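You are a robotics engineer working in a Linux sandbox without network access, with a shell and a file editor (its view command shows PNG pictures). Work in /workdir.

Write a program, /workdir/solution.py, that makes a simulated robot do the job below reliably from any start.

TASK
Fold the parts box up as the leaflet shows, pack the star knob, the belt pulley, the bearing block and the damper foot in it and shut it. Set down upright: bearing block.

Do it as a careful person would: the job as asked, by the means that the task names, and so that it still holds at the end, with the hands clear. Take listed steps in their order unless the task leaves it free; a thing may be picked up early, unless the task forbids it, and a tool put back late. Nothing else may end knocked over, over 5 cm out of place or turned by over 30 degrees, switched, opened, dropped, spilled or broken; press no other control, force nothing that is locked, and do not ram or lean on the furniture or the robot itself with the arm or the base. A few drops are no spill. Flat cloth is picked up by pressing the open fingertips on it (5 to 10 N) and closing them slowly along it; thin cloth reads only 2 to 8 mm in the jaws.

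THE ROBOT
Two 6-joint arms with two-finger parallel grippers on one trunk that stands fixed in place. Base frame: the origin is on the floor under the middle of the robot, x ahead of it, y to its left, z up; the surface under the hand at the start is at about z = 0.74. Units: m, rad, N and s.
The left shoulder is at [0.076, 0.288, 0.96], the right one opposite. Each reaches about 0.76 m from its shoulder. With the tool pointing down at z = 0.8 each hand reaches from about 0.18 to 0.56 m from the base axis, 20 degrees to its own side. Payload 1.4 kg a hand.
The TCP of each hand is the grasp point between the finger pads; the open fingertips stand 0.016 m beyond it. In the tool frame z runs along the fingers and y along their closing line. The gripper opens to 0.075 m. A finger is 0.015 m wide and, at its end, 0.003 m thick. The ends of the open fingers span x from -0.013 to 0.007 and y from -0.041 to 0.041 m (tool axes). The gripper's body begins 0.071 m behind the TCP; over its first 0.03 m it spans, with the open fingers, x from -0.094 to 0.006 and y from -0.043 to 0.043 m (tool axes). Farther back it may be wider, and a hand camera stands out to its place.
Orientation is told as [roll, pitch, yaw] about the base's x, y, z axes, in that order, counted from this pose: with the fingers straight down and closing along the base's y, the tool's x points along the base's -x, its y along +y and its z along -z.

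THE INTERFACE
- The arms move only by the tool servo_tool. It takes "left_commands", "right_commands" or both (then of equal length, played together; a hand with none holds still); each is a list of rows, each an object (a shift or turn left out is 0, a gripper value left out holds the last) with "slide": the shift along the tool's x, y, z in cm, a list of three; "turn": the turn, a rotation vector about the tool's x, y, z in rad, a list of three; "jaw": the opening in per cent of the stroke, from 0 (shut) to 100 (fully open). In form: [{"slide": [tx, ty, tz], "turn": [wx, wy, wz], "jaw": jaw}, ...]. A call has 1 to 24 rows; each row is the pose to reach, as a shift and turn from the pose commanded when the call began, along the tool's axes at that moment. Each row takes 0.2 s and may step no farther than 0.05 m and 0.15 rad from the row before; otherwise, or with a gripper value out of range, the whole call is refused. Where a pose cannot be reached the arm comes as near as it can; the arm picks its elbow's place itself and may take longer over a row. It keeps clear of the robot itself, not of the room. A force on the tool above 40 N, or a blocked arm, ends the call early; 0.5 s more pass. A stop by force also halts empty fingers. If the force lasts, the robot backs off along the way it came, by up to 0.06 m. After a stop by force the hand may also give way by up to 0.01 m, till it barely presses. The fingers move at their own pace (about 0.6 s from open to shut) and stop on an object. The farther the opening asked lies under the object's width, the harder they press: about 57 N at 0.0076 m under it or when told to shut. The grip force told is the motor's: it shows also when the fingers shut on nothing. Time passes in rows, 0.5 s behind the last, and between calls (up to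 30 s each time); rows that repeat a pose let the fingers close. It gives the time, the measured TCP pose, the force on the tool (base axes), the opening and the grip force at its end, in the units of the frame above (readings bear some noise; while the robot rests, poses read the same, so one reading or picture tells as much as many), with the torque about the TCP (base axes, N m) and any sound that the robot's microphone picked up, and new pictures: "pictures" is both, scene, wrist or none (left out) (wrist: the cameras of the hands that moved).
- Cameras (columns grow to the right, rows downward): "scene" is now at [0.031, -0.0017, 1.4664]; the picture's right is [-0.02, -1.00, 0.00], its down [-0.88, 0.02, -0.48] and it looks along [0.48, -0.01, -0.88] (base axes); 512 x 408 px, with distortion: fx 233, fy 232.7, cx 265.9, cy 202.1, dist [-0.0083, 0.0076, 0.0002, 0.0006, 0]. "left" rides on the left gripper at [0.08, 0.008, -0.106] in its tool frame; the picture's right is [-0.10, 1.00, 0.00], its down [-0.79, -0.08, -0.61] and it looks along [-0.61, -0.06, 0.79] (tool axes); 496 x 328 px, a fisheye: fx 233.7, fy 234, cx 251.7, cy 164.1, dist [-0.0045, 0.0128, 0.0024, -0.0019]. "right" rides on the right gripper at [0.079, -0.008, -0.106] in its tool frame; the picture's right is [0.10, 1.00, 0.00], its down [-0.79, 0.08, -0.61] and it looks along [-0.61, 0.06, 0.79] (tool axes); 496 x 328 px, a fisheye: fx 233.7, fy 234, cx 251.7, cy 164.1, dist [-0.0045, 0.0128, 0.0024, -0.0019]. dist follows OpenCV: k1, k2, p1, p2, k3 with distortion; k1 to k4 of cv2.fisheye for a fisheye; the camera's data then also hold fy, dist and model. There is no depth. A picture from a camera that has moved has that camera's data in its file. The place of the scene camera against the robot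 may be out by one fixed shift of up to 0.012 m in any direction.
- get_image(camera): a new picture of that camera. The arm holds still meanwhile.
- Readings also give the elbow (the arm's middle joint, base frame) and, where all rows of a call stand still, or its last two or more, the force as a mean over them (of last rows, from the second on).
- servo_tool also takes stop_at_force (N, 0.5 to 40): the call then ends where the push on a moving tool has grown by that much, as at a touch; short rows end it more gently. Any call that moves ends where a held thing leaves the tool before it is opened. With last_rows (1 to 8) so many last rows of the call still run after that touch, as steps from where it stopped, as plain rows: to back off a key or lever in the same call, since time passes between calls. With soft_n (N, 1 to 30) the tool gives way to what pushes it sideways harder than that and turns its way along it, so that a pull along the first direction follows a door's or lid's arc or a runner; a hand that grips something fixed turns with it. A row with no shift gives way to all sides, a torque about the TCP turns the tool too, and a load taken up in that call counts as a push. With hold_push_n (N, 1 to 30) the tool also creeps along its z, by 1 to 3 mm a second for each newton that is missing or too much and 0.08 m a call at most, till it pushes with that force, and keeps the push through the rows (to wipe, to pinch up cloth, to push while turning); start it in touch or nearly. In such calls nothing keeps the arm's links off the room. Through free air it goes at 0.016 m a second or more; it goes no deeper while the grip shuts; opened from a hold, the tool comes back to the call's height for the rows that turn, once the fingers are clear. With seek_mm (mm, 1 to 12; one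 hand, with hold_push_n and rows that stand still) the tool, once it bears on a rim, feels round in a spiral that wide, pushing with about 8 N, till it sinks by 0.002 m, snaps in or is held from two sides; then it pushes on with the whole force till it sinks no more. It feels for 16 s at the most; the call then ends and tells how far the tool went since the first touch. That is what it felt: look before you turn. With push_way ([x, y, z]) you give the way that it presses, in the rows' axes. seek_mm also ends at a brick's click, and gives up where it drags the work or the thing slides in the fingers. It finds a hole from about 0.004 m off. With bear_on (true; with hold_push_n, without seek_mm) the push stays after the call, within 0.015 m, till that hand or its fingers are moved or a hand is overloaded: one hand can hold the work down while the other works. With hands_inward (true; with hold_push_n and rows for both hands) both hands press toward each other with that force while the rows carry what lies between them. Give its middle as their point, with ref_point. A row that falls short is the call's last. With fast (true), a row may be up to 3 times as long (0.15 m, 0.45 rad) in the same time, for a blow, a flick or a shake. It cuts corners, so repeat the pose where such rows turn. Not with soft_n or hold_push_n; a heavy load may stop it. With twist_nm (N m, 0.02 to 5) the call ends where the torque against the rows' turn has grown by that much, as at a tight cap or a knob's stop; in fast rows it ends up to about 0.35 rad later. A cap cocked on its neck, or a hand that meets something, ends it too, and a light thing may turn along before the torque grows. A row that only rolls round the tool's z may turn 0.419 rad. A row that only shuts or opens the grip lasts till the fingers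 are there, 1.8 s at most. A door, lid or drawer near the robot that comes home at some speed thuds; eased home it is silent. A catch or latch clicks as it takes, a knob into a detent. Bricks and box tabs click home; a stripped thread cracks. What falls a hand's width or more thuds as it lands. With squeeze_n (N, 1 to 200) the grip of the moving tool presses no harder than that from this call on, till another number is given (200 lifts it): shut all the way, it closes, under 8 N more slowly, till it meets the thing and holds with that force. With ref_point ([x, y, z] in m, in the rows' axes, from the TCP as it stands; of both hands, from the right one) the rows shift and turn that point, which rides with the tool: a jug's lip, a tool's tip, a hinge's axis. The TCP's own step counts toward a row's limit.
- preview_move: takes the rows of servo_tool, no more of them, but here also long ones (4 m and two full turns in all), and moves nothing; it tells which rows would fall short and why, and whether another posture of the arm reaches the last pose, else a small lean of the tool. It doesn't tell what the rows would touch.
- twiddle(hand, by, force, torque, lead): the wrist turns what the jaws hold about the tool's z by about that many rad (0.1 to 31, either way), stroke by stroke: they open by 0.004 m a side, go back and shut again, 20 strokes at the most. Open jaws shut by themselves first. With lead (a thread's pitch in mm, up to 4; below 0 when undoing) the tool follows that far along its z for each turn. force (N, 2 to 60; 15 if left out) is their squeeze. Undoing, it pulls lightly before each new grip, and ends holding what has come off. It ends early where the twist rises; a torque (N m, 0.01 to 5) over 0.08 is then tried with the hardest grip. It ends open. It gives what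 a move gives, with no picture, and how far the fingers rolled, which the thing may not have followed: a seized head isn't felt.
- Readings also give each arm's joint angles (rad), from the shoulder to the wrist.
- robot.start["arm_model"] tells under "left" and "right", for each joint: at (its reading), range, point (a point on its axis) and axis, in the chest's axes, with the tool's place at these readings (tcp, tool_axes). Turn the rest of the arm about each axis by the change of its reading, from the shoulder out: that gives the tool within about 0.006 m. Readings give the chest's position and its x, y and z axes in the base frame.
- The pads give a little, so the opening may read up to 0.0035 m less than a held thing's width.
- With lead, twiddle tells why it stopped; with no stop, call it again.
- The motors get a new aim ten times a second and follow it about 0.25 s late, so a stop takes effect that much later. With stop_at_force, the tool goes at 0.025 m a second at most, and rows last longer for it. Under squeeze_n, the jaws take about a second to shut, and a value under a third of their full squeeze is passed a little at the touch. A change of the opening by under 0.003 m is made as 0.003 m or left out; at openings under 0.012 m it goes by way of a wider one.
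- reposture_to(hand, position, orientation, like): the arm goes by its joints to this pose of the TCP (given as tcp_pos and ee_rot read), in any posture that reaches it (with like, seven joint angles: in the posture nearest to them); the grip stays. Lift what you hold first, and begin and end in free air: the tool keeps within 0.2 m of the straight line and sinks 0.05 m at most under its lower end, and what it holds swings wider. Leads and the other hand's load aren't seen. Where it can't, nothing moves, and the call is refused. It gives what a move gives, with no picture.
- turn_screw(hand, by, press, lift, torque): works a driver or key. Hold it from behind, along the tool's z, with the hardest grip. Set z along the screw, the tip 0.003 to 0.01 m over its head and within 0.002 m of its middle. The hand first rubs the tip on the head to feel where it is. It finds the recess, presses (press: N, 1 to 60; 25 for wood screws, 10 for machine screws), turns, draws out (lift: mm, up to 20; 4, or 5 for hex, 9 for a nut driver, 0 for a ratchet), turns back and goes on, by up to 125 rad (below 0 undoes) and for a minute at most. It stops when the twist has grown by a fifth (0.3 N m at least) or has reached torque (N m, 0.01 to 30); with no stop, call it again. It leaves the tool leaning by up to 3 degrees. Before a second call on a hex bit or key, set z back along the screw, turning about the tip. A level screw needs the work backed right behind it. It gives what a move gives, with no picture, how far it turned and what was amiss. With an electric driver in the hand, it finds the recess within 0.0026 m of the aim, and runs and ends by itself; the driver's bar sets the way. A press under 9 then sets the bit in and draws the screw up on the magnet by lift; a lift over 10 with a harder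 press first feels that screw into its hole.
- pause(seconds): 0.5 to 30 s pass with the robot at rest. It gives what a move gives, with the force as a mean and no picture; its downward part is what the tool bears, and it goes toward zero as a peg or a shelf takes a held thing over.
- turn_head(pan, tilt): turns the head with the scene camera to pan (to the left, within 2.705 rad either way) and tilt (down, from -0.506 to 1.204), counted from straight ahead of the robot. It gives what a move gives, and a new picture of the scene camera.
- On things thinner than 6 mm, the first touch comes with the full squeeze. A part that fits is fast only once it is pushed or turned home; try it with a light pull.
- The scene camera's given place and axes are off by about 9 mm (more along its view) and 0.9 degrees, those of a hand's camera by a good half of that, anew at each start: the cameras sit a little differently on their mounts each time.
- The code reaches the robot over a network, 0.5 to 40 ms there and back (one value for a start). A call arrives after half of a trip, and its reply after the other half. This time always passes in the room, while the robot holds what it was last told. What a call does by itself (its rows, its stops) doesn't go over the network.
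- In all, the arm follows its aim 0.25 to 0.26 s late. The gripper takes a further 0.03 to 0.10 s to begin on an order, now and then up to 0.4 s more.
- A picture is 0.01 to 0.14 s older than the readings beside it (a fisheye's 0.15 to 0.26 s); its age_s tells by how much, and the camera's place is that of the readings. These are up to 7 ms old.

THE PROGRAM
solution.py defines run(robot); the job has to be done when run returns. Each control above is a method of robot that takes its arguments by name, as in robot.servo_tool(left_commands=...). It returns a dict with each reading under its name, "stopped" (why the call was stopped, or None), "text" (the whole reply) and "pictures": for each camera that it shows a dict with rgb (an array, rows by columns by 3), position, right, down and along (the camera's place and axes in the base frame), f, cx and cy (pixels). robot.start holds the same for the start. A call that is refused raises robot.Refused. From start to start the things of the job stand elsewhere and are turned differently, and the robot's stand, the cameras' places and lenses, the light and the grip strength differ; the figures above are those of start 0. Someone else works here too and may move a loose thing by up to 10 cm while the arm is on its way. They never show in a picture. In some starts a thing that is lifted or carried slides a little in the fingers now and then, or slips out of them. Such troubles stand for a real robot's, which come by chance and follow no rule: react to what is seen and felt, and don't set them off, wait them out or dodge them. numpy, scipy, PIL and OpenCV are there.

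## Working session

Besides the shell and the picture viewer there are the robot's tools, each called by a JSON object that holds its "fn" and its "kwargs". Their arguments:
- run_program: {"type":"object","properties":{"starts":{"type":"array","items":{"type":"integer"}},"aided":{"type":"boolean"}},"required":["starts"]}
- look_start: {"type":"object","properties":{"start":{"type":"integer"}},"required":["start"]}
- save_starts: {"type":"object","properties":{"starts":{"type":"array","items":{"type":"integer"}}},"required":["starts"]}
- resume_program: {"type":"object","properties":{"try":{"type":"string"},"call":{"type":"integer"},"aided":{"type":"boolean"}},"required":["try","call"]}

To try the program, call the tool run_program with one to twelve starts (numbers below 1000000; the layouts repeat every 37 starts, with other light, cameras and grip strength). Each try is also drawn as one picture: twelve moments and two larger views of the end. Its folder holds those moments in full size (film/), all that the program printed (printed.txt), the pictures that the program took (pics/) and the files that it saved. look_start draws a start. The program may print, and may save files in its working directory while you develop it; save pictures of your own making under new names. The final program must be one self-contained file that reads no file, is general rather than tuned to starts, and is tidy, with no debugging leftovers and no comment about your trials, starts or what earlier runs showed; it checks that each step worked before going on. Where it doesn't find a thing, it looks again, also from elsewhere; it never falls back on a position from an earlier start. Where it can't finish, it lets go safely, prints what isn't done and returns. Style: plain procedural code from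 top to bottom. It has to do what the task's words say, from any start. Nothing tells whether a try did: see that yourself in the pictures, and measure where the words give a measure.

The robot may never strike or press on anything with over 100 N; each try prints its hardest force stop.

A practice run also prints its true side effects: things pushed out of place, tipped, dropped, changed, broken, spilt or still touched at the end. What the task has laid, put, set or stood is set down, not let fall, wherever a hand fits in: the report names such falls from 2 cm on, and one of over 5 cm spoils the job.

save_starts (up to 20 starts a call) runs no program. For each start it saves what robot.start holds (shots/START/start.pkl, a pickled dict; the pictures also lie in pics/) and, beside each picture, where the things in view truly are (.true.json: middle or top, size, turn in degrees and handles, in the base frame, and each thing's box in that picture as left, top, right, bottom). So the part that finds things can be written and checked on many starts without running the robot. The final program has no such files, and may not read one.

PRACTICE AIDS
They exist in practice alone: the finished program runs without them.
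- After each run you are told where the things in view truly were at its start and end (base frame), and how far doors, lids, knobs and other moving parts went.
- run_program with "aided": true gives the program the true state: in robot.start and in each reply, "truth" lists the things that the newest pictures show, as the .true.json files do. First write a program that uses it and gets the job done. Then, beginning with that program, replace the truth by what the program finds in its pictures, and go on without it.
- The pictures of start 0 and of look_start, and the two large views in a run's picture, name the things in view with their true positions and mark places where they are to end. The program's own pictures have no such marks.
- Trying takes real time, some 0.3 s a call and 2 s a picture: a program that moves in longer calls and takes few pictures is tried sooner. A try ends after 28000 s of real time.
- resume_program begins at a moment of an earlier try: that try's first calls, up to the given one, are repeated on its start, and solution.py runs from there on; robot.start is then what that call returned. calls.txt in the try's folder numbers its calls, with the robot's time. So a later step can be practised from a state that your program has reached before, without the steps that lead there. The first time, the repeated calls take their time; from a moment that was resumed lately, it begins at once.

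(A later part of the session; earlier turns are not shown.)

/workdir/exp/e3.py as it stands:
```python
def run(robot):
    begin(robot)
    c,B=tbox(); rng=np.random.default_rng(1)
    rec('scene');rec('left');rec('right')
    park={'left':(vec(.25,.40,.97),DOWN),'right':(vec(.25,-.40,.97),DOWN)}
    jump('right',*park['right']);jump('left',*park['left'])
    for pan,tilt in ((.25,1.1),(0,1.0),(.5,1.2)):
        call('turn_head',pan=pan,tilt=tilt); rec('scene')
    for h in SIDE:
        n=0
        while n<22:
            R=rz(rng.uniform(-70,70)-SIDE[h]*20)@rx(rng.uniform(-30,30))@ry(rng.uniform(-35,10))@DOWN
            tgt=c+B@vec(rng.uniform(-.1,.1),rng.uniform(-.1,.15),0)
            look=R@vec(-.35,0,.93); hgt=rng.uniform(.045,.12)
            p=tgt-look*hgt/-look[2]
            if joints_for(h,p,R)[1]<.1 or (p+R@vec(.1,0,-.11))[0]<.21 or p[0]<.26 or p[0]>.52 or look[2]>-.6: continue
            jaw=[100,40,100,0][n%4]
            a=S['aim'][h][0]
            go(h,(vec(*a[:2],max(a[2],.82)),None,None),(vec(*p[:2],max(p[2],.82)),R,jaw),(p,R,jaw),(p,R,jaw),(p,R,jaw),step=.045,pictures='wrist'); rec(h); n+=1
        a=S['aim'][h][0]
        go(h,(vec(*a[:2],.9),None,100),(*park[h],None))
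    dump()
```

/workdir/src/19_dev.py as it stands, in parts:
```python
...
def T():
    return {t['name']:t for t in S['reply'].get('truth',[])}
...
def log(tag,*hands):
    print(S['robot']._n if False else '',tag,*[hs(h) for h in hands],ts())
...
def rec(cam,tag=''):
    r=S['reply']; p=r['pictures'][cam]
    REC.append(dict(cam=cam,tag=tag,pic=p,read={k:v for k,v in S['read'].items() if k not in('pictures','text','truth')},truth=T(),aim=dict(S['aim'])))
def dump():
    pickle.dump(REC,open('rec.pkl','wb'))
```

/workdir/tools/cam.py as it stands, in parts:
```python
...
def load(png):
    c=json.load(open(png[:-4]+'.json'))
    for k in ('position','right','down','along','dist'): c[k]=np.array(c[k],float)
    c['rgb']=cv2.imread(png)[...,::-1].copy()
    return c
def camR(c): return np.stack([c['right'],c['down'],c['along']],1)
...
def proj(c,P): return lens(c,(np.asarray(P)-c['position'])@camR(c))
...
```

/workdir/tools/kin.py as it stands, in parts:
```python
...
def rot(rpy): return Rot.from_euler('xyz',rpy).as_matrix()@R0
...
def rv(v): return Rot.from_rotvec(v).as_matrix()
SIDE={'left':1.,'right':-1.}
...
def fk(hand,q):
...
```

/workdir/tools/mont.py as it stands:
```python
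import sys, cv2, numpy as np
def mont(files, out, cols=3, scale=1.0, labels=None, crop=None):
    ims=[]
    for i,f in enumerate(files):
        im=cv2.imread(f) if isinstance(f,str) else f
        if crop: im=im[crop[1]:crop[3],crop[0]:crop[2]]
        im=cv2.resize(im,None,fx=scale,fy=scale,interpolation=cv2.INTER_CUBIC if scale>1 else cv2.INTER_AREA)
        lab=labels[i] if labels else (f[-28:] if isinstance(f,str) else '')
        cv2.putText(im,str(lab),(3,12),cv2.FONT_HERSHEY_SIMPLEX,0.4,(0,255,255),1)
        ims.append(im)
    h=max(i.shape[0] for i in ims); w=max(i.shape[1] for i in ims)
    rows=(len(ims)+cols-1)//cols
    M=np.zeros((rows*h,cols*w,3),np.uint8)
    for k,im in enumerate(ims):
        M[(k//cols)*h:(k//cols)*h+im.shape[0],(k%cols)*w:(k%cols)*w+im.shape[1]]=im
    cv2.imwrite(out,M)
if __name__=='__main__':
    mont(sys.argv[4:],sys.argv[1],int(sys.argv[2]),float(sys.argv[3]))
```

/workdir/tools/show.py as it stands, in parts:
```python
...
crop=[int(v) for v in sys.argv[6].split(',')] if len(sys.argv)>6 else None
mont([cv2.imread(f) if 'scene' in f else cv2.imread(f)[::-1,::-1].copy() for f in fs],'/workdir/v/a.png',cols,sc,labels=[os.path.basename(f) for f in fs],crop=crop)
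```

{"fn": "run_program", "kwargs": {"starts": [27,32,12], "aided": true}}

```text
start 27: the program ran to its end; ended at 146 s after 51 calls; force stops 0; side effects: none; picture: runs/010_start27/film.png
truly, at the start (base frame, m): parts box middle [0.356, 0.091, 0.741], turned -85.0 degrees; star knob middle [0.448, -0.259, 0.756], turned 90.0 degrees; parts box inside top [0.357, 0.091, 0.743], turned -85.0 degrees; belt pulley middle [0.448, -0.187, 0.755], turned 90.0 degrees; bearing block middle [0.35, -0.259, 0.758], turned 180.0 degrees; damper foot middle [0.35, -0.187, 0.756], turned 90.0 degrees; parts box front wall middle [0.263, 0.083, 0.741], turned to -0.0 degrees (shut 90.0, open 0.0); parts box wall top middle [0.238, 0.08, 0.741], turned to -0.0 degrees (shut 90.0, open 0.0); parts box inner wall middle [0.214, 0.078, 0.741], turned to -0.0 degrees (shut 90.0, open 0.0); parts box right front ear middle [0.271, -0.025, 0.741], turned to -0.0 degrees (shut 90.0, open 0.0); parts box right side middle [0.366, -0.016, 0.741], turned to 0.0 degrees (shut 90.0, open 0.0); parts box left front ear middle [0.251, 0.19, 0.741], turned to -0.0 degrees (shut 90.0, open 0.0); parts box left side middle [0.346, 0.199, 0.741], turned to 0.0 degrees (shut 90.0, open 0.0); parts box back wall middle [0.448, 0.1, 0.741], turned to -0.0 degrees (shut 90.0, open 0.0); parts box right back ear middle [0.458, -0.008, 0.741], turned to 0.0 degrees (shut 90.0, open 0.0); order tray middle [0.398, -0.223, 0.747], turned 90.0 degrees
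truly, at the end (base frame, m): parts box middle [0.356, 0.091, 0.741], turned -85.0 degrees; star knob middle [0.448, -0.259, 0.756], turned 90.0 degrees; parts box inside top [0.357, 0.091, 0.743], turned -85.0 degrees; belt pulley middle [0.448, -0.187, 0.755], turned 90.0 degrees; bearing block middle [0.35, -0.259, 0.758], turned 180.0 degrees; damper foot middle [0.35, -0.187, 0.756], turned 90.0 degrees; folded blue t-shirt middle [0.405, 0.495, 0.771], turned -89.0 degrees; blue t-shirt middle [0.438, -0.449, 0.777], its own corners (two of the hem, then the upper outer ends) [[0.414, -0.478, 0.745], [0.425, -0.419, 0.745], [0.408, -0.36, 0.745], [0.484, -0.495, 0.745]], the middle of its top edge [0.452, -0.422, 0.804], 19% lying open; shirt basket middle [0.43, -0.44, 0.77], turned -90.0 degrees; folded blue t-shirt middle [0.415, 0.5, 0.75], turned -91.0 degrees; parts box left front ear middle [0.251, 0.19, 0.741], turned to -0.0 degrees (shut 90.0, open 0.0); order tray middle [0.398, -0.223, 0.747], turned 90.0 degrees; parts box left side middle [0.346, 0.199, 0.741], turned to 0.0 degrees (shut 90.0, open 0.0); parts box left back ear middle [0.438, 0.207, 0.741], turned to 0.0 degrees (shut 90.0, open 0.0); parts box front wall middle [0.263, 0.083, 0.741], turned to -0.0 degrees (shut 90.0, open 0.0); parts box wall top middle [0.238, 0.08, 0.741], turned to -0.0 degrees (shut 90.0, open 0.0)
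truly, parts that move: parts box front wall turns from 90 (shut) to 0 (open) degrees: -0 at the start, -0 to -0 on the way, -0 at the end; parts box wall top turns from 90 (shut) to 0 (open) degrees: -0 at the start, -0 to -0 on the way, -0 at the end; parts box inner wall turns from 90 (shut) to 0 (open) degrees: -0 at the start, -0 to -0 on the way, -0 at the end; parts box right front ear turns from 90 (shut) to 0 (open) degrees: -0 at the start, -0 to -0 on the way, -0 at the end; parts box right side turns from 90 (shut) to 0 (open) degrees: 0 at the start, 0 to 0 on the way, 0 at the end; parts box left front ear turns from 90 (shut) to 0 (open) degrees: -0 at the start, -0 to -0 on the way, -0 at the end; parts box left side turns from 90 (shut) to 0 (open) degrees: 0 at the start, 0 to 0 on the way, 0 at the end; parts box back wall turns from 90 (shut) to 0 (open) degrees: -0 at the start, -0 to -0 on the way, -0 at the end

start 32: the program ran to its end; ended at 148 s after 51 calls; force stops 0; side effects: none; picture: runs/010_start32/film.png
truly, at the start (base frame, m): parts box middle [0.428, 0.115, 0.741], turned -88.0 degrees; star knob middle [0.292, -0.097, 0.756], turned -109.0 degrees; parts box inside top [0.43, 0.115, 0.743], turned -88.0 degrees; belt pulley middle [0.269, -0.165, 0.755], turned -109.0 degrees; bearing block middle [0.385, -0.129, 0.758], turned -19.0 degrees; damper foot middle [0.362, -0.197, 0.756], turned -109.0 degrees; order tray middle [0.328, -0.147, 0.747], turned -109.0 degrees; parts box wall top middle [0.31, 0.111, 0.741], turned to -0.0 degrees (shut 90.0, open 0.0); parts box front wall middle [0.335, 0.112, 0.741], turned to -0.0 degrees (shut 90.0, open 0.0); parts box inner wall middle [0.285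, 0.111, 0.741], turned to 0.0 degrees (shut 90.0, open 0.0); parts box right front ear middle [0.336, 0.004, 0.741], turned to -0.0 degrees (shut 90.0, open 0.0); parts box left front ear middle [0.33, 0.22, 0.741], turned to -0.0 degrees (shut 90.0, open 0.0); parts box right side middle [0.431, 0.007, 0.741], turned to 0.0 degrees (shut 90.0, open 0.0); parts box left side middle [0.425, 0.223, 0.741], turned to 0.0 degrees (shut 90.0, open 0.0); parts box back wall middle [0.521, 0.117, 0.741], turned to -0.0 degrees (shut 90.0, open 0.0); parts box right back ear middle [0.523, 0.009, 0.741], turned to 0.0 degrees (shut 90.0, open 0.0)
truly, at the end (base frame, m): parts box middle [0.428, 0.115, 0.741], turned -88.0 degrees; star knob middle [0.292, -0.097, 0.756], turned -109.0 degrees; parts box inside top [0.43, 0.115, 0.743], turned -88.0 degrees; belt pulley middle [0.269, -0.165, 0.755], turned -109.0 degrees; bearing block middle [0.385, -0.129, 0.758], turned -19.0 degrees; damper foot middle [0.362, -0.197, 0.756], turned -109.0 degrees; blue t-shirt middle [0.388, -0.399, 0.777], its own corners (two of the hem, then the upper outer ends) [[0.364, -0.428, 0.745], [0.375, -0.369, 0.745], [0.358, -0.31, 0.745], [0.434, -0.445, 0.745]], the middle of its top edge [0.402, -0.372, 0.804], 19% lying open; shirt basket middle [0.38, -0.39, 0.77], turned -90.0 degrees; folded blue t-shirt middle [0.355, 0.545, 0.771], turned -89.0 degrees; folded blue t-shirt middle [0.365, 0.549, 0.75], turned -91.0 degrees; parts box left front ear middle [0.33, 0.22, 0.741], turned to -0.0 degrees (shut 90.0, open 0.0); parts box left side middle [0.425, 0.223, 0.741], turned to 0.0 degrees (shut 90.0, open 0.0); order tray middle [0.328, -0.147, 0.747], turned -109.0 degrees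; parts box inner wall middle [0.285, 0.111, 0.741], turned to 0.0 degrees (shut 90.0, open 0.0); parts box wall top middle [0.31, 0.111, 0.741], turned to -0.0 degrees (shut 90.0, open 0.0); parts box front wall middle [0.335, 0.112, 0.741], turned to -0.0 degrees (shut 90.0, open 0.0)
truly, parts that move: parts box wall top turns from 90 (shut) to 0 (open) degrees: -0 at the start, -0 to -0 on the way, -0 at the end; parts box front wall turns from 90 (shut) to 0 (open) degrees: -0 at the start, -0 to -0 on the way, -0 at the end; parts box inner wall turns from 90 (shut) to 0 (open) degrees: 0 at the start, 0 to 0 on the way, 0 at the end; parts box right front ear turns from 90 (shut) to 0 (open) degrees: -0 at the start, -0 to -0 on the way, -0 at the end; parts box left front ear turns from 90 (shut) to 0 (open) degrees: -0 at the start, -0 to -0 on the way, -0 at the end; parts box right side turns from 90 (shut) to 0 (open) degrees: 0 at the start, 0 to 0 on the way, 0 at the end; parts box left side turns from 90 (shut) to 0 (open) degrees: 0 at the start, 0 to 0 on the way, 0 at the end; parts box back wall turns from 90 (shut) to 0 (open) degrees: -0 at the start, -0 to -0 on the way, -0 at the end

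start 12: the program ran to its end; ended at 151 s after 51 calls; force stops 0; side effects: none; picture: runs/010_start12/film.png
truly, at the start (base frame, m): parts box middle [0.401, 0.052, 0.741], turned -96.0 degrees; star knob middle [0.515, -0.158, 0.756], turned -102.0 degrees; parts box inside top [0.403, 0.051, 0.743], turned -96.0 degrees; belt pulley middle [0.5, -0.228, 0.755], turned -102.0 degrees; bearing block middle [0.611, -0.178, 0.758], turned -12.0 degrees; damper foot middle [0.596, -0.249, 0.756], turned -102.0 degrees; parts box front wall middle [0.309, 0.062, 0.741], turned to -0.0 degrees (shut 90.0, open 0.0); parts box wall top middle [0.284, 0.065, 0.741], turned to -0.0 degrees (shut 90.0, open 0.0); parts box inner wall middle [0.26, 0.068, 0.741], turned to -0.0 degrees (shut 90.0, open 0.0); parts box left front ear middle [0.319, 0.17, 0.741], turned to -0.0 degrees (shut 90.0, open 0.0); parts box left side middle [0.413, 0.159, 0.741], turned to 0.0 degrees (shut 90.0, open 0.0); parts box right front ear middle [0.295, -0.045, 0.741], turned to -0.0 degrees (shut 90.0, open 0.0); parts box right side middle [0.389, -0.056, 0.741], turned to 0.0 degrees (shut 90.0, open 0.0); parts box back wall middle [0.494, 0.041, 0.741], turned to -0.0 degrees (shut 90.0, open 0.0); parts box right back ear middle [0.481, -0.066, 0.741], turned to 0.0 degrees (shut 90.0, open 0.0); parts box left back ear middle [0.505, 0.149, 0.741], turned to 0.0 degrees (shut 90.0, open 0.0)
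truly, at the end (base frame, m): parts box middle [0.401, 0.052, 0.741], turned -96.0 degrees; star knob middle [0.515, -0.158, 0.756], turned -102.0 degrees; parts box inside top [0.403, 0.051, 0.743], turned -96.0 degrees; belt pulley middle [0.5, -0.228, 0.755], turned -102.0 degrees; bearing block middle [0.611, -0.178, 0.758], turned -12.0 degrees; damper foot middle [0.596, -0.249, 0.756], turned -102.0 degrees; folded blue t-shirt middle [0.455, 0.495, 0.771], turned -89.0 degrees; blue t-shirt middle [0.488, -0.449, 0.777], its own corners (two of the hem, then the upper outer ends) [[0.464, -0.478, 0.745], [0.475, -0.419, 0.745], [0.458, -0.36, 0.745], [0.534, -0.495, 0.745]], the middle of its top edge [0.502, -0.422, 0.804], 19% lying open; shirt basket middle [0.48, -0.44, 0.77], turned -90.0 degrees; folded blue t-shirt middle [0.465, 0.499, 0.75], turned -91.0 degrees; parts box left front ear middle [0.319, 0.17, 0.741], turned to -0.0 degrees (shut 90.0, open 0.0); parts box left side middle [0.413, 0.159, 0.741], turned to 0.0 degrees (shut 90.0, open 0.0); parts box inner wall middle [0.26, 0.068, 0.741], turned to -0.0 degrees (shut 90.0, open 0.0); parts box wall top middle [0.284, 0.065, 0.741], turned to -0.0 degrees (shut 90.0, open 0.0); parts box front wall middle [0.309, 0.062, 0.741], turned to -0.0 degrees (shut 90.0, open 0.0); parts box right front ear middle [0.295, -0.045, 0.741], turned to -0.0 degrees (shut 90.0, open 0.0)
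truly, parts that move: parts box front wall turns from 90 (shut) to 0 (open) degrees: -0 at the start, -0 to -0 on the way, -0 at the end; parts box wall top turns from 90 (shut) to 0 (open) degrees: -0 at the start, -0 to -0 on the way, -0 at the end; parts box inner wall turns from 90 (shut) to 0 (open) degrees: -0 at the start, -0 to -0 on the way, -0 at the end; parts box left front ear turns from 90 (shut) to 0 (open) degrees: -0 at the start, -0 to -0 on the way, -0 at the end; parts box left side turns from 90 (shut) to 0 (open) degrees: 0 at the start, 0 to 0 on the way, 0 at the end; parts box right front ear turns from 90 (shut) to 0 (open) degrees: -0 at the start, -0 to -0 on the way, -0 at the end; parts box right side turns from 90 (shut) to 0 (open) degrees: 0 at the start, 0 to 0 on the way, 0 at the end; parts box back wall turns from 90 (shut) to 0 (open) degrees: -0 at the start, -0 to -0 on the way, -0 at the end
```

```bash
cd /workdir; cat > tools/al0.py <<'EOF'
import sys,glob,pickle; sys.path.insert(0,'/workdir/tools')
from mont import *; from cam import *
from scipy.spatial.transform import Rotation as Rot
from scipy.optimize import least_squares
from scipy.ndimage import gaussian_filter1d
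CRE=[(-84,-71.6,84,-71.6),(-84,71.6,84,71.6),(-80,114.8,80,114.8),(-75,247.1,75,247.1),(86.5,-62,86.5,64),(-86.5,-62,-86.5,64),
     (81.7,135,81.7,240),(-81.7,135,-81.7,240),(92,68.2,126,68.2),(-92,68.2,-126,68.2),(92,-68.2,126,-68.2),(-92,-68.2,-126,-68.2)]
def chunks(L=16):
    M=[];Tn=[];H=[]
    for x0,y0,x1,y1 in CRE:
        a=np.array([x0,y0,3.]);b=np.array([x1,y1,3.]);l=np.linalg.norm(b-a);n=max(1,round(l/L))
        for i in range(n): M.append(a+(b-a)*(i+.5)/n);Tn.append((b-a)/l);H.append(l/n/2)
    return np.array(M)/1000,np.array(Tn),np.array(H)/1000
def tb(T):
    b=T['parts box']; a=np.radians(b['yaw'])
    ys=[(np.arctan2(t['axis'][1],t['axis'][0])-a+np.pi/4)%(np.pi/2)-np.pi/4 for n,t in T.items() if 'axis' in t]
    return np.array([*b['centre'][:2],.74]),Rot.from_euler('z',a+np.mean(ys)).as_matrix()
def setpose(c,p,R):
    c=dict(c);c['position']=p;c['right'],c['down'],c['along']=R.T;return c
def prep(c):
    g=c['rgb'].astype(np.float32); l=np.log(g.mean(2)+4)
    ok=((g[...,0]-g[...,2])>0.16*g[...,0])&(g.mean(2)>45)
    ok=cv2.morphologyEx(ok.astype(np.uint8),cv2.MORPH_CLOSE,np.ones((5,5),np.uint8))
    return l,cv2.erode(ok,np.ones((5,5),np.uint8))
def samp(im,uv,inter=cv2.INTER_LINEAR):
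    sh=uv.shape[:-1]; u=uv.reshape(sh[0],-1,2).astype(np.float32)
    return cv2.remap(im,u[...,0],u[...,1],inter).reshape(sh+im.shape[2:])
def coarse(c,l,ok):
    res=.002;X,Y=np.meshgrid(np.arange(-.2,.2,res),np.arange(-.2,.33,res))
    best=(-1,)
    for dy in np.radians([-6,-4,-2,0,2,4,6]):
      for sc in (.92,.96,1,1.04,1.08):
        Rz=Rot.from_euler('z',dy).as_matrix(); p=c['position'].copy(); p[2]*=sc
        cc=setpose(c,p,Rz@camR(c)); uv=proj(cc,np.stack([X,Y,0*X+.003],-1))
        o=samp(l,uv);m=cv2.erode(samp(ok,uv,cv2.INTER_NEAREST),np.ones((5,5),np.uint8))
        score=0
        for ax in (0,1):
            r=np.clip(gaussian_filter1d(gaussian_filter1d(o,1.3,axis=ax,order=2),3,axis=1-ax),-.012,.012)*m
            t=np.zeros((X.shape[0]-40,X.shape[1]-40),np.float32)
            for x0,y0,x1,y1 in CRE:
                if (y0==y1)==(ax==0): cv2.line(t,(round(x0/2+80),round(y0/2+80)),(round(x1/2+80),round(y1/2+80)),1,2)
            score=score+cv2.matchTemplate(r.astype(np.float32),t,cv2.TM_CCORR)
        j=np.unravel_index(score.argmax(),score.shape)
        if score[j]>best[0]: best=(score[j],setpose(cc,p-np.array([(j[1]-20)*res,(j[0]-20)*res,0]),camR(cc)))
    return best[1]
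def refine(c,l,ok,c0,ranges=(10,8,6,4,3,2,2)):
    M,Tn,H=chunks();N=np.cross(Tn,[0,0,1.])
    for S in ranges:
        s=np.arange(-S-7,S+7.01,.5)/1000;u=np.linspace(-1,1,11)
        P=M[:,None,None]+s[None,:,None,None]*N[:,None,None]+(u[None,:]*H[:,None])[:,None,:,None]*Tn[:,None,None]
        uv=proj(c,P);pr=samp(l,uv).mean(2);m=samp(ok,uv,cv2.INTER_NEAREST).min(2)
        r=gaussian_filter1d(pr,3.4,axis=1,order=2,mode='nearest')*3.4**2*(cv2.erode(m,np.ones((1,15),np.uint8)))
        r=r[:,14:-14];ss=s[14:-14];j=(r*np.exp(-.5*(ss*1000/S)**2)).argmax(1);i=np.arange(len(M))
        good=(j>0)&(j<len(ss)-1)&(r[i,j]>.006);j=np.clip(j,1,len(ss)-2)
        a,b,d=r[i,j-1],r[i,j],r[i,j+1];good&=(a>0)&(d>0);off=ss[j]+.0005*np.clip(.5*(a-d)/(a-2*b+d-1e-9),-1,1)
        obs=proj(c,M+off[:,None]*N)[good];tg=(proj(c,M+.001*Tn)-proj(c,M-.001*Tn))[good];nn=np.stack([-tg[:,1],tg[:,0]],1);nn/=np.linalg.norm(nn,axis=1,keepdims=True)
        p0,R0=c0['position'],camR(c0)
        def f(x):
            cc=setpose(c0,p0+x[:3],Rot.from_rotvec(x[3:]).as_matrix()@R0)
            return np.r_[((proj(cc,M[good])-obs)*nn).sum(1)/max(.35,S/6),x[:3]/.03,x[3:]/.12]
        x0=np.r_[c['position']-p0,Rot.from_matrix(camR(c)@R0.T).as_rotvec()]
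        o=least_squares(f,x0,loss='cauchy',x_scale=[.001]*3+[.005]*3);x=o.x
        c=setpose(c0,p0+x[:3],Rot.from_rotvec(x[3:]).as_matrix()@R0)
    e=o.fun[:-6]*.35; cov=np.linalg.inv(o.jac.T@o.jac)
    return c,int((abs(e)<.6).sum()),int(good.sum()),np.sqrt(np.diag(cov)),float(np.median(abs(e))) if len(e) else 9
if __name__=='__main__':
    np.set_printoptions(precision=1,suppress=True,linewidth=170)
    out=[]
    for run in sys.argv[1:]:
        R=pickle.load(open(run+'/rec.pkl','rb')); c,B=tb(R[0]['truth'])
        for k,r in enumerate(R):
            p=r['pic']; c0=setpose(p,B.T@(p['position']-c),B.T@camR(p)); l,ok=prep(p)
            cc,n,ng,sd,med=refine(coarse(c0,l,ok),l,ok,c0)
            r.update(fit=cc,n=n,ng=ng,sd=sd,box=(c,B),run=run,med=med); out.append(r)
            if run==sys.argv[1]: print(k,r['cam'],n,ng,'%.2f'%med,B@(cc['position']-c0['position'])*1000,np.degrees(B@Rot.from_matrix(camR(cc)@camR(c0).T).as_rotvec()),sd[:3]*1000)
    pickle.dump(out,open('/workdir/v/fits.pkl','wb'))
EOF
time python3 tools/al0.py runs/010_start27 runs/010_start32 runs/010_start12 | awk 'NR<=14 || (NR>=29 && NR<=38)'
```

```text
0 scene 28 29 0.12 [-4.1 -1.9 -5.9] [-0.3  0.  -0.7] [17.1 14.5 10.2]
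1 left 58 64 0.20 [-15.4  -8.1   6.5] [ 0.5 -3.7  0.6] [2.8 0.8 1.2]
2 right 59 59 0.11 [-0.7 -7.1  9.1] [-1.8  2.9  2.8] [1.6 2.1 2.6]
3 scene 67 67 0.12 [-2.3 -5.5 -7.5] [-0.  -0.  -0.7] [8.5 4.  4.4]
4 scene 69 69 0.12 [ -2.8 -11.6  -7.7] [ 0.5  0.1 -0.5] [7.8 4.1 4.4]
5 scene 71 71 0.08 [ 2.5 -7.8 -3.6] [-0.   0.2 -0.6] [7.2 3.5 4.4]
6 left 46 53 0.23 [-12.9  -8.4   9.6] [ 1.2 -2.9  0.9] [1.  0.6 0.6]
7 left 44 57 0.19 [-4.4  4.7 13.5] [ 1.3 -3.6  0.3] [0.7 0.6 0.9]
8 left 50 59 0.20 [-10.1   5.    8.4] [ 1.2 -2.7  0.8] [1.1 1.  0.7]
9 left 49 55 0.14 [-5.2  6.7 16.5] [ 1.2 -2.8  0.5] [0.5 0.8 0.8]
10 left 41 53 0.27 [-10.    0.7   9.5] [ 1.5 -3.   0.4] [1.3 1.  0.8]
11 left 29 34 0.19 [30.9  2.7 -3.9] [-2.1  1.  -1.5] [1.4 0.5 0.7]
12 left 52 56 0.19 [-12.2 -10.5   9.6] [ 1.4 -2.9  0.9] [1.1 0.5 0.6]
13 left 31 41 0.19 [-10.5 -15.6   2.5] [ 1.6 -4.   0.2] [1.  0.4 0.7]
28 right 26 32 0.21 [-19.9 -49.8  -3.5] [5.9 2.7 4.1] [0.8 0.3 0.5]
29 right 17 27 0.38 [10.2 33.3 -0.6] [-1.4  1.3  5.2] [1.1 0.5 0.5]
30 right 46 56 0.14 [  7.5 -18.8   5.6] [-5.   1.6  2.6] [0.7 0.7 0.8]
31 right 25 32 0.22 [-21.3 -37.3   0.2] [1.5 1.4 2.9] [2.5 0.7 1.2]
32 right 14 31 0.71 [-16.3  14.5  -3.1] [-0.3 -1.6  0.2] [1.5 2.5 0.9]
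33 right 46 49 0.18 [  4.9 -14.1   2.9] [-2.9  2.2  2.2] [0.6 1.  1.1]
34 right 54 65 0.21 [  8.6 -18.5   1.1] [-4.1  1.4  2.5] [0.4 0.6 0.7]
35 right 39 47 0.15 [  1.  -18.7  -0.8] [-2.9  1.5  3. ] [0.7 0.6 0.9]
36 right 25 33 0.35 [ -5.  -42.6   9.4] [ 0.9 -1.3 -1. ] [0.9 1.2 1.4]
37 right 36 41 0.19 [-1.5 -9.1 93.9] [-6.6 16.3  1.7] [1.6 1.9 2.6]
real	0m58.063s
user	0m56.850s
sys	0m1.009s
```

```bash
cd /workdir; cat > tools/t1.py <<'EOF'
from al0 import *
F=pickle.load(open('/workdir/v/fits.pkl','rb'))
res=.0004
X,Y=np.meshgrid(np.arange(-.15,.15,res),np.arange(.3,-.18,-res));P=np.stack([X,Y,0*X+.003],-1)
acc=0;W=0;n=0
for r in F:
    if r['cam']=='scene' or r['n']<40 or r['n']<.82*r['ng']: continue
    c=r['fit'];l,ok=prep(c);uv=proj(c,P);n+=1
    g=np.log(c['rgb'].astype(np.float32)+4)
    o=samp(g,uv,cv2.INTER_CUBIC);m=samp(ok,uv,cv2.INTER_NEAREST).astype(np.float32)
    o-=cv2.GaussianBlur(o*m[...,None],(0,0),30)/(cv2.GaussianBlur(m,(0,0),30)[...,None]+1e-4)
    d=np.linalg.norm(P-c['position'],axis=-1);w=m*(c['position'][2]/d**2)**5
    acc=acc+o*w[...,None];W=W+w
o=acc/(W[...,None]+1e-9);print(n)
im=np.clip(128+o[...,::-1]*900,0,255).astype(np.uint8).copy()
im=cv2.resize(im,None,fx=1.6,fy=1.6,interpolation=cv2.INTER_CUBIC)
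for x in range(-140,150,20):
    cv2.putText(im,str(x),(int((x+150)*4)-10,12),0,.4,(0,0,255),1)
    for y in range(-160,300,20): cv2.circle(im,(int((x+150)*4),int((300-y)*4)),1,(0,0,255),-1)
for y in range(-160,300,20): cv2.putText(im,str(y),(2,int((300-y)*4)+4),0,.4,(0,0,255),1)
cv2.imwrite('/workdir/v/a.png',im)
EOF
cd tools; python3 t1.py
```

```text
66
```

View /workdir/v/a.png

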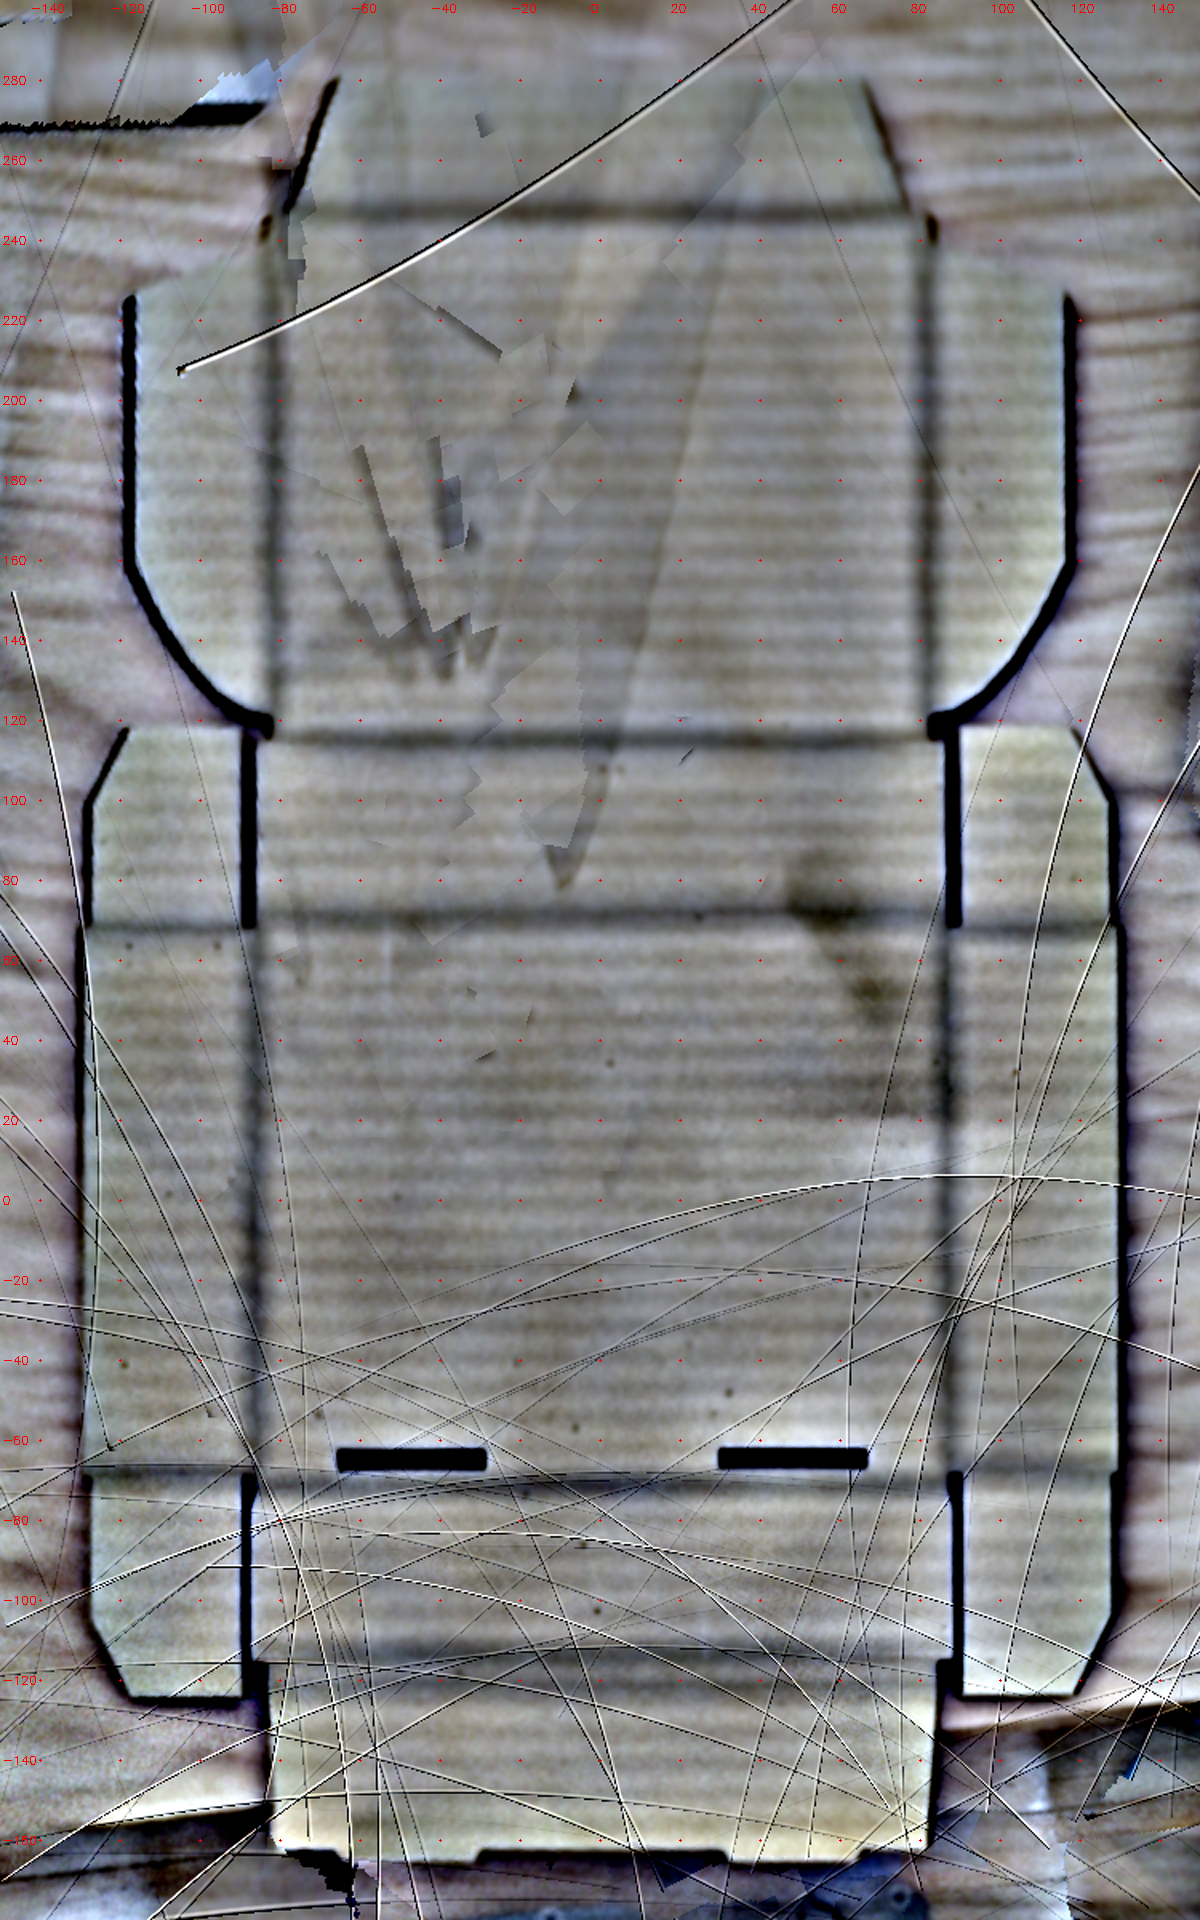

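```bash
cd /workdir
cat > tools/t2.py <<'EOF'
from al0 import *
from kin import *
np.set_printoptions(precision=1,suppress=True,linewidth=170)
F=pickle.load(open('/workdir/v/fits.pkl','rb'))
for run in sorted({r['run'] for r in F}):
  for h in SIDE:
    D=[]
    for r in F:
        if r['run']!=run or r['cam']!=h or r['n']<36 or r['n']<.8*r['ng']: continue
        q=np.delete(r['read'][h+'_joint angles'],2); p,R,_=fk(h,q); c,B=r['box']
        m=R.T@(r['pic']['position']-p); M=R.T@camR(r['pic'])
        D.append((q,m,M,c+B@r['fit']['position'],B@camR(r['fit']),p,R))
    def res(x,mode):
        out=[]
        for q,m,M,pc,Rc,_,_ in D:
            qq=q+x[:6]
            p,R,J=fk(h,q)
            if mode>=1:
                az=-SIDE[h]*q[0];u=np.array([np.cos(az),np.sin(az),0]);g=p-R[:,2]*.12
                qq=qq+np.r_[0,x[15]*(((g+J[3]+J[2])/3-J[1])@u),x[16]*(((g+J[3])/2-J[2])@u),x[17]*((g-J[3])@u),x[18]*np.cos(q[4])*.1,0]
            p,R,_=fk(h,qq)
            P=p+R@(m+x[6:9])+x[12:15];Q=R@rv(x[9:12])@M
            e=Rot.from_matrix(Rc@Q.T).as_rotvec()
            tip=pc+Rc@M.T@(np.array([0,0,.016])-m)-(P+Q@M.T@(np.array([0,0,.016])-m))
            out.append(np.r_[tip*1000,np.degrees(e)*3])
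        return np.array(out)
    for mode in (0,1):
        o=least_squares(lambda x:np.r_[res(x,mode).ravel(),x[:6]/.04,x[6:9]/.003,x[9:12]/.006,x[12:15]/.0005,x[15:]/.1],np.zeros(19),loss='soft_l1',f_scale=1.5)
        e=res(o.x,mode)
        print(run[-7:],h,len(D),'dq',np.degrees(o.x[:6]),'m',o.x[6:9]*1000,np.degrees(o.x[9:12]),'b',o.x[12:15]*1000,'sag',o.x[15:]*100,'rms',1.48*np.median(abs(e),0)/[1,1,1,.3,.3,.3])
EOF
cd tools; python3 t2.py
```

```text
start12 left 20 dq [-0.1  0.   0.5 -1.  -0.4 -0.8] m [  6.2  -2.7 -15.4] [-0.3 -0.4  0.1] b [-0.5 -0.1 -0. ] sag [0. 0. 0. 0.] rms [0.7 0.8 0.9 1.8 3.3 1. ]
start12 left 20 dq [-0.1 -0.6  0.  -0.6 -0.4 -0.8] m [  6.3  -2.8 -13.9] [-0.3 -0.4  0.1] b [-0.4 -0.1 -0. ] sag [ 2.4  3.3 11.4  8.8] rms [0.8 0.8 0.8 3.1 1.7 0.9]
start12 right 16 dq [-0.6  0.8  0.   1.4  0.4 -0.5] m [-8.   3.8  1.3] [-0.3  0.4 -0.1] b [ 2.3 -0.4 -0. ] sag [0. 0. 0. 0.] rms [0.7 1.6 1.4 2.6 1.1 1.8]
start12 right 16 dq [-0.7  0.7 -0.5  1.5  0.4 -0.6] m [-7.6  3.8  1.9] [-0.3  0.5 -0.1] b [ 1.8 -0.4 -0. ] sag [ 0.4  2.   9.1 -6.9] rms [0.7 2.  1.5 2.4 1.2 2. ]
start27 left 12 dq [ 1.1 -0.9  2.  -3.5  1.9  1.4] m [  7.7   0.6 -16.9] [-0.6 -0.4 -0. ] b [-1.3 -0.1  0.2] sag [0. 0. 0. 0.] rms [0.8 0.8 1.8 3.1 2.7 2.1]
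start27 left 12 dq [ 1.1 -2.4  1.6 -2.9  1.9  1.4] m [  8.1   0.7 -14.6] [-0.5 -0.4 -0. ] b [-0.5 -0.2  0.1] sag [ 6.6  3.1 12.7  4. ] rms [0.8 1.  0.8 3.2 2.2 2. ]
start27 right 15 dq [-0.1  0.9 -0.4  3.7  1.3 -3.1] m [ 7.5 -0.5 -3.6] [ 0.1 -0.2 -0.1] b [12.  -0.1  0.1] sag [0. 0. 0. 0.] rms [1.5 1.4 1.  1.5 2.8 2.4]
start27 right 15 dq [-0.3  1.1 -0.6  4.4  1.3 -3.2] m [ 8.3 -0.3 -1.6] [ 0.  -0.2 -0.1] b [10.6 -0.1  0.1] sag [-0.2 -3.8 24.9  1.6] rms [1.1 1.3 0.8 4.2 1.9 2.4]
start32 left 15 dq [-0.3 -0.2  1.1 -2.7 -1.6 -3.1] m [0.7 2.  5.1] [ 0.1 -0.1  0. ] b [-2.9 -0.5  0. ] sag [0. 0. 0. 0.] rms [0.5 1.5 1.  3.3 3.5 1.8]
start32 left 15 dq [-0.3 -0.9  1.1 -2.7 -1.6 -3.1] m [0.6 2.  5.3] [ 0.1 -0.1  0. ] b [-2.  -0.6 -0.1] sag [2.9 2.6 3.2 2.2] rms [0.7 1.7 0.7 3.6 3.5 1.8]
start32 right 2 dq [ 0.3  2.5 -2.   2.4  0.3  2.6] m [-12.3  -5.    0.1] [ 0.4 -0.   0.1] b [0.1 0.1 0. ] sag [0. 0. 0. 0.] rms [1.1 0.3 0.2 7.7 1.4 3.3]
start32 right 2 dq [ 0.4  3.4 -1.8  2.6  0.5  2.7] m [-11.1  -5.8   0. ] [ 0.3 -0.   0.2] b [0.1 0.1 0. ] sag [-2.9 -6.4 -4.9 -5.2] rms [0.9 0.4 0.3 5.9 1.2 3.2]
```

```bash
cd /workdir; cat > tools/t3.py <<'EOF'
from al0 import *
from kin import *
np.set_printoptions(precision=1,suppress=True,linewidth=170)
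def tipfind(c,uv0):
    g=c['rgb'][...,0].astype(np.float32)
    k=4;x0,y0=int(uv0[0])-28,int(uv0[1])-30
    w=cv2.resize(g[y0:y0+70,x0:x0+56],None,fx=k,fy=k,interpolation=cv2.INTER_CUBIC)
    bg=np.percentile(w,70);fg=np.percentile(w,2)
    m=(w<(bg+fg)/2).astype(np.uint8)
    n,lab,st,_=cv2.connectedComponentsWithStats(m)
    ids=[i for i in range(1,n) if (lab[-1]==i).any()]
    if not ids: return None
    m=lab==max(ids,key=lambda i:st[i,4]); ys,xs=np.nonzero(m); top=ys.min()
    sel=(ys>top+1*k)&(ys<top+4*k)
    return np.array([x0+(xs[sel].mean()+.5)/k-.5,y0+(top+.5)/k-.5]),(m[top+3*k].sum()/k if top+3*k<len(m) else 99)
def mount(c,p,R,gap):
    tips=np.array([[.006,s*(gap/2+.0012),.016] for s in (-1,1)])
    cc=setpose(c,R.T@(c['position']-p),R.T@camR(c)); uv0=proj(cc,tips)
    f=[tipfind(c,u) for u in uv0]
    if None in f: return None
    uv=np.array([a[0] for a in f])
    o=least_squares(lambda x:(proj(setpose(cc,cc['position']+x,camR(cc)),tips)-uv).ravel(),np.zeros(3),x_scale=.001)
    return cc['position'],o.x,o.fun,[a[1] for a in f]
if __name__=='__main__':
  F=pickle.load(open('/workdir/v/fits.pkl','rb'))
  for run in sorted({r['run'] for r in F}):
    for h in SIDE:
      A=[]
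      for r in F:
        if r['run']!=run or r['cam']!=h or r['read'][h+'_finger_gap']<.07: continue
        m=mount(r['pic'],np.array(r['read'][h+'_tcp_pos']),rot(r['read'][h+'_ee_rot']),r['read'][h+'_finger_gap'])
        if m: A.append(np.r_[m[0],m[1]]*1000)
      print(run,h,len(A),np.median(A,0),1.48*np.median(abs(A-np.median(A,0)),0))
  A=[]
  for s in range(37):
    d=pickle.load(open(f'/workdir/shots/{s}/start.pkl','rb'))
    for h in SIDE:
        m=mount(d['pictures'][h],np.array(d[h+'_tcp_pos']),rot(d[h+'_ee_rot']),d[h+'_finger_gap'])
        if m and max(m[3])<7: A.append(np.r_[m[0],m[1],d['pictures'][h]['f']/1000]*1000)
  A=np.array(A);print(len(A),np.median(A,0),A.std(0),A.min(0),A.max(0),sep='\n')
EOF
cd tools; python3 t3.py
```

```text
runs/010_start12 left 12 [  78.4    7.6 -105.7    2.9   -2.4   -9.6] [0.2 0.5 0.2 0.6 0.4 0.3]
runs/010_start12 right 12 [  80.3   -7.2 -106.8   -7.1    3.8    6.1] [0.2 0.6 0.2 0.3 0.4 0.4]
runs/010_start27 left 12 [  77.6    7.2 -104.     5.4    1.7  -10.6] [0.5 0.2 0.1 0.3 0.2 0.3]
runs/010_start27 right 12 [  78.6   -7.  -106.7    6.6   -1.2   -0.9] [0.5 0.5 0.3 1.  0.7 0.4]
runs/010_start32 left 12 [  79.2    8.  -106.5   -1.     0.8   12. ] [0.3 0.4 0.1 0.5 0.4 0.3]
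runs/010_start32 right 12 [  80.    -8.2 -107.1  -10.5    0.6   15. ] [0.3 0.5 0.1 0.3 0.6 0.2]
29
[  79.5    7.4 -106.6   -1.7    0.     5.1  233.7]
[ 0.6  7.5  0.5  9.5  3.6 10.4  0. ]
[  78.2   -9.1 -106.9  -22.6   -4.1  -11.6  233.7]
[  80.4    8.3 -104.     8.6    8.3   27.2  233.7]
```

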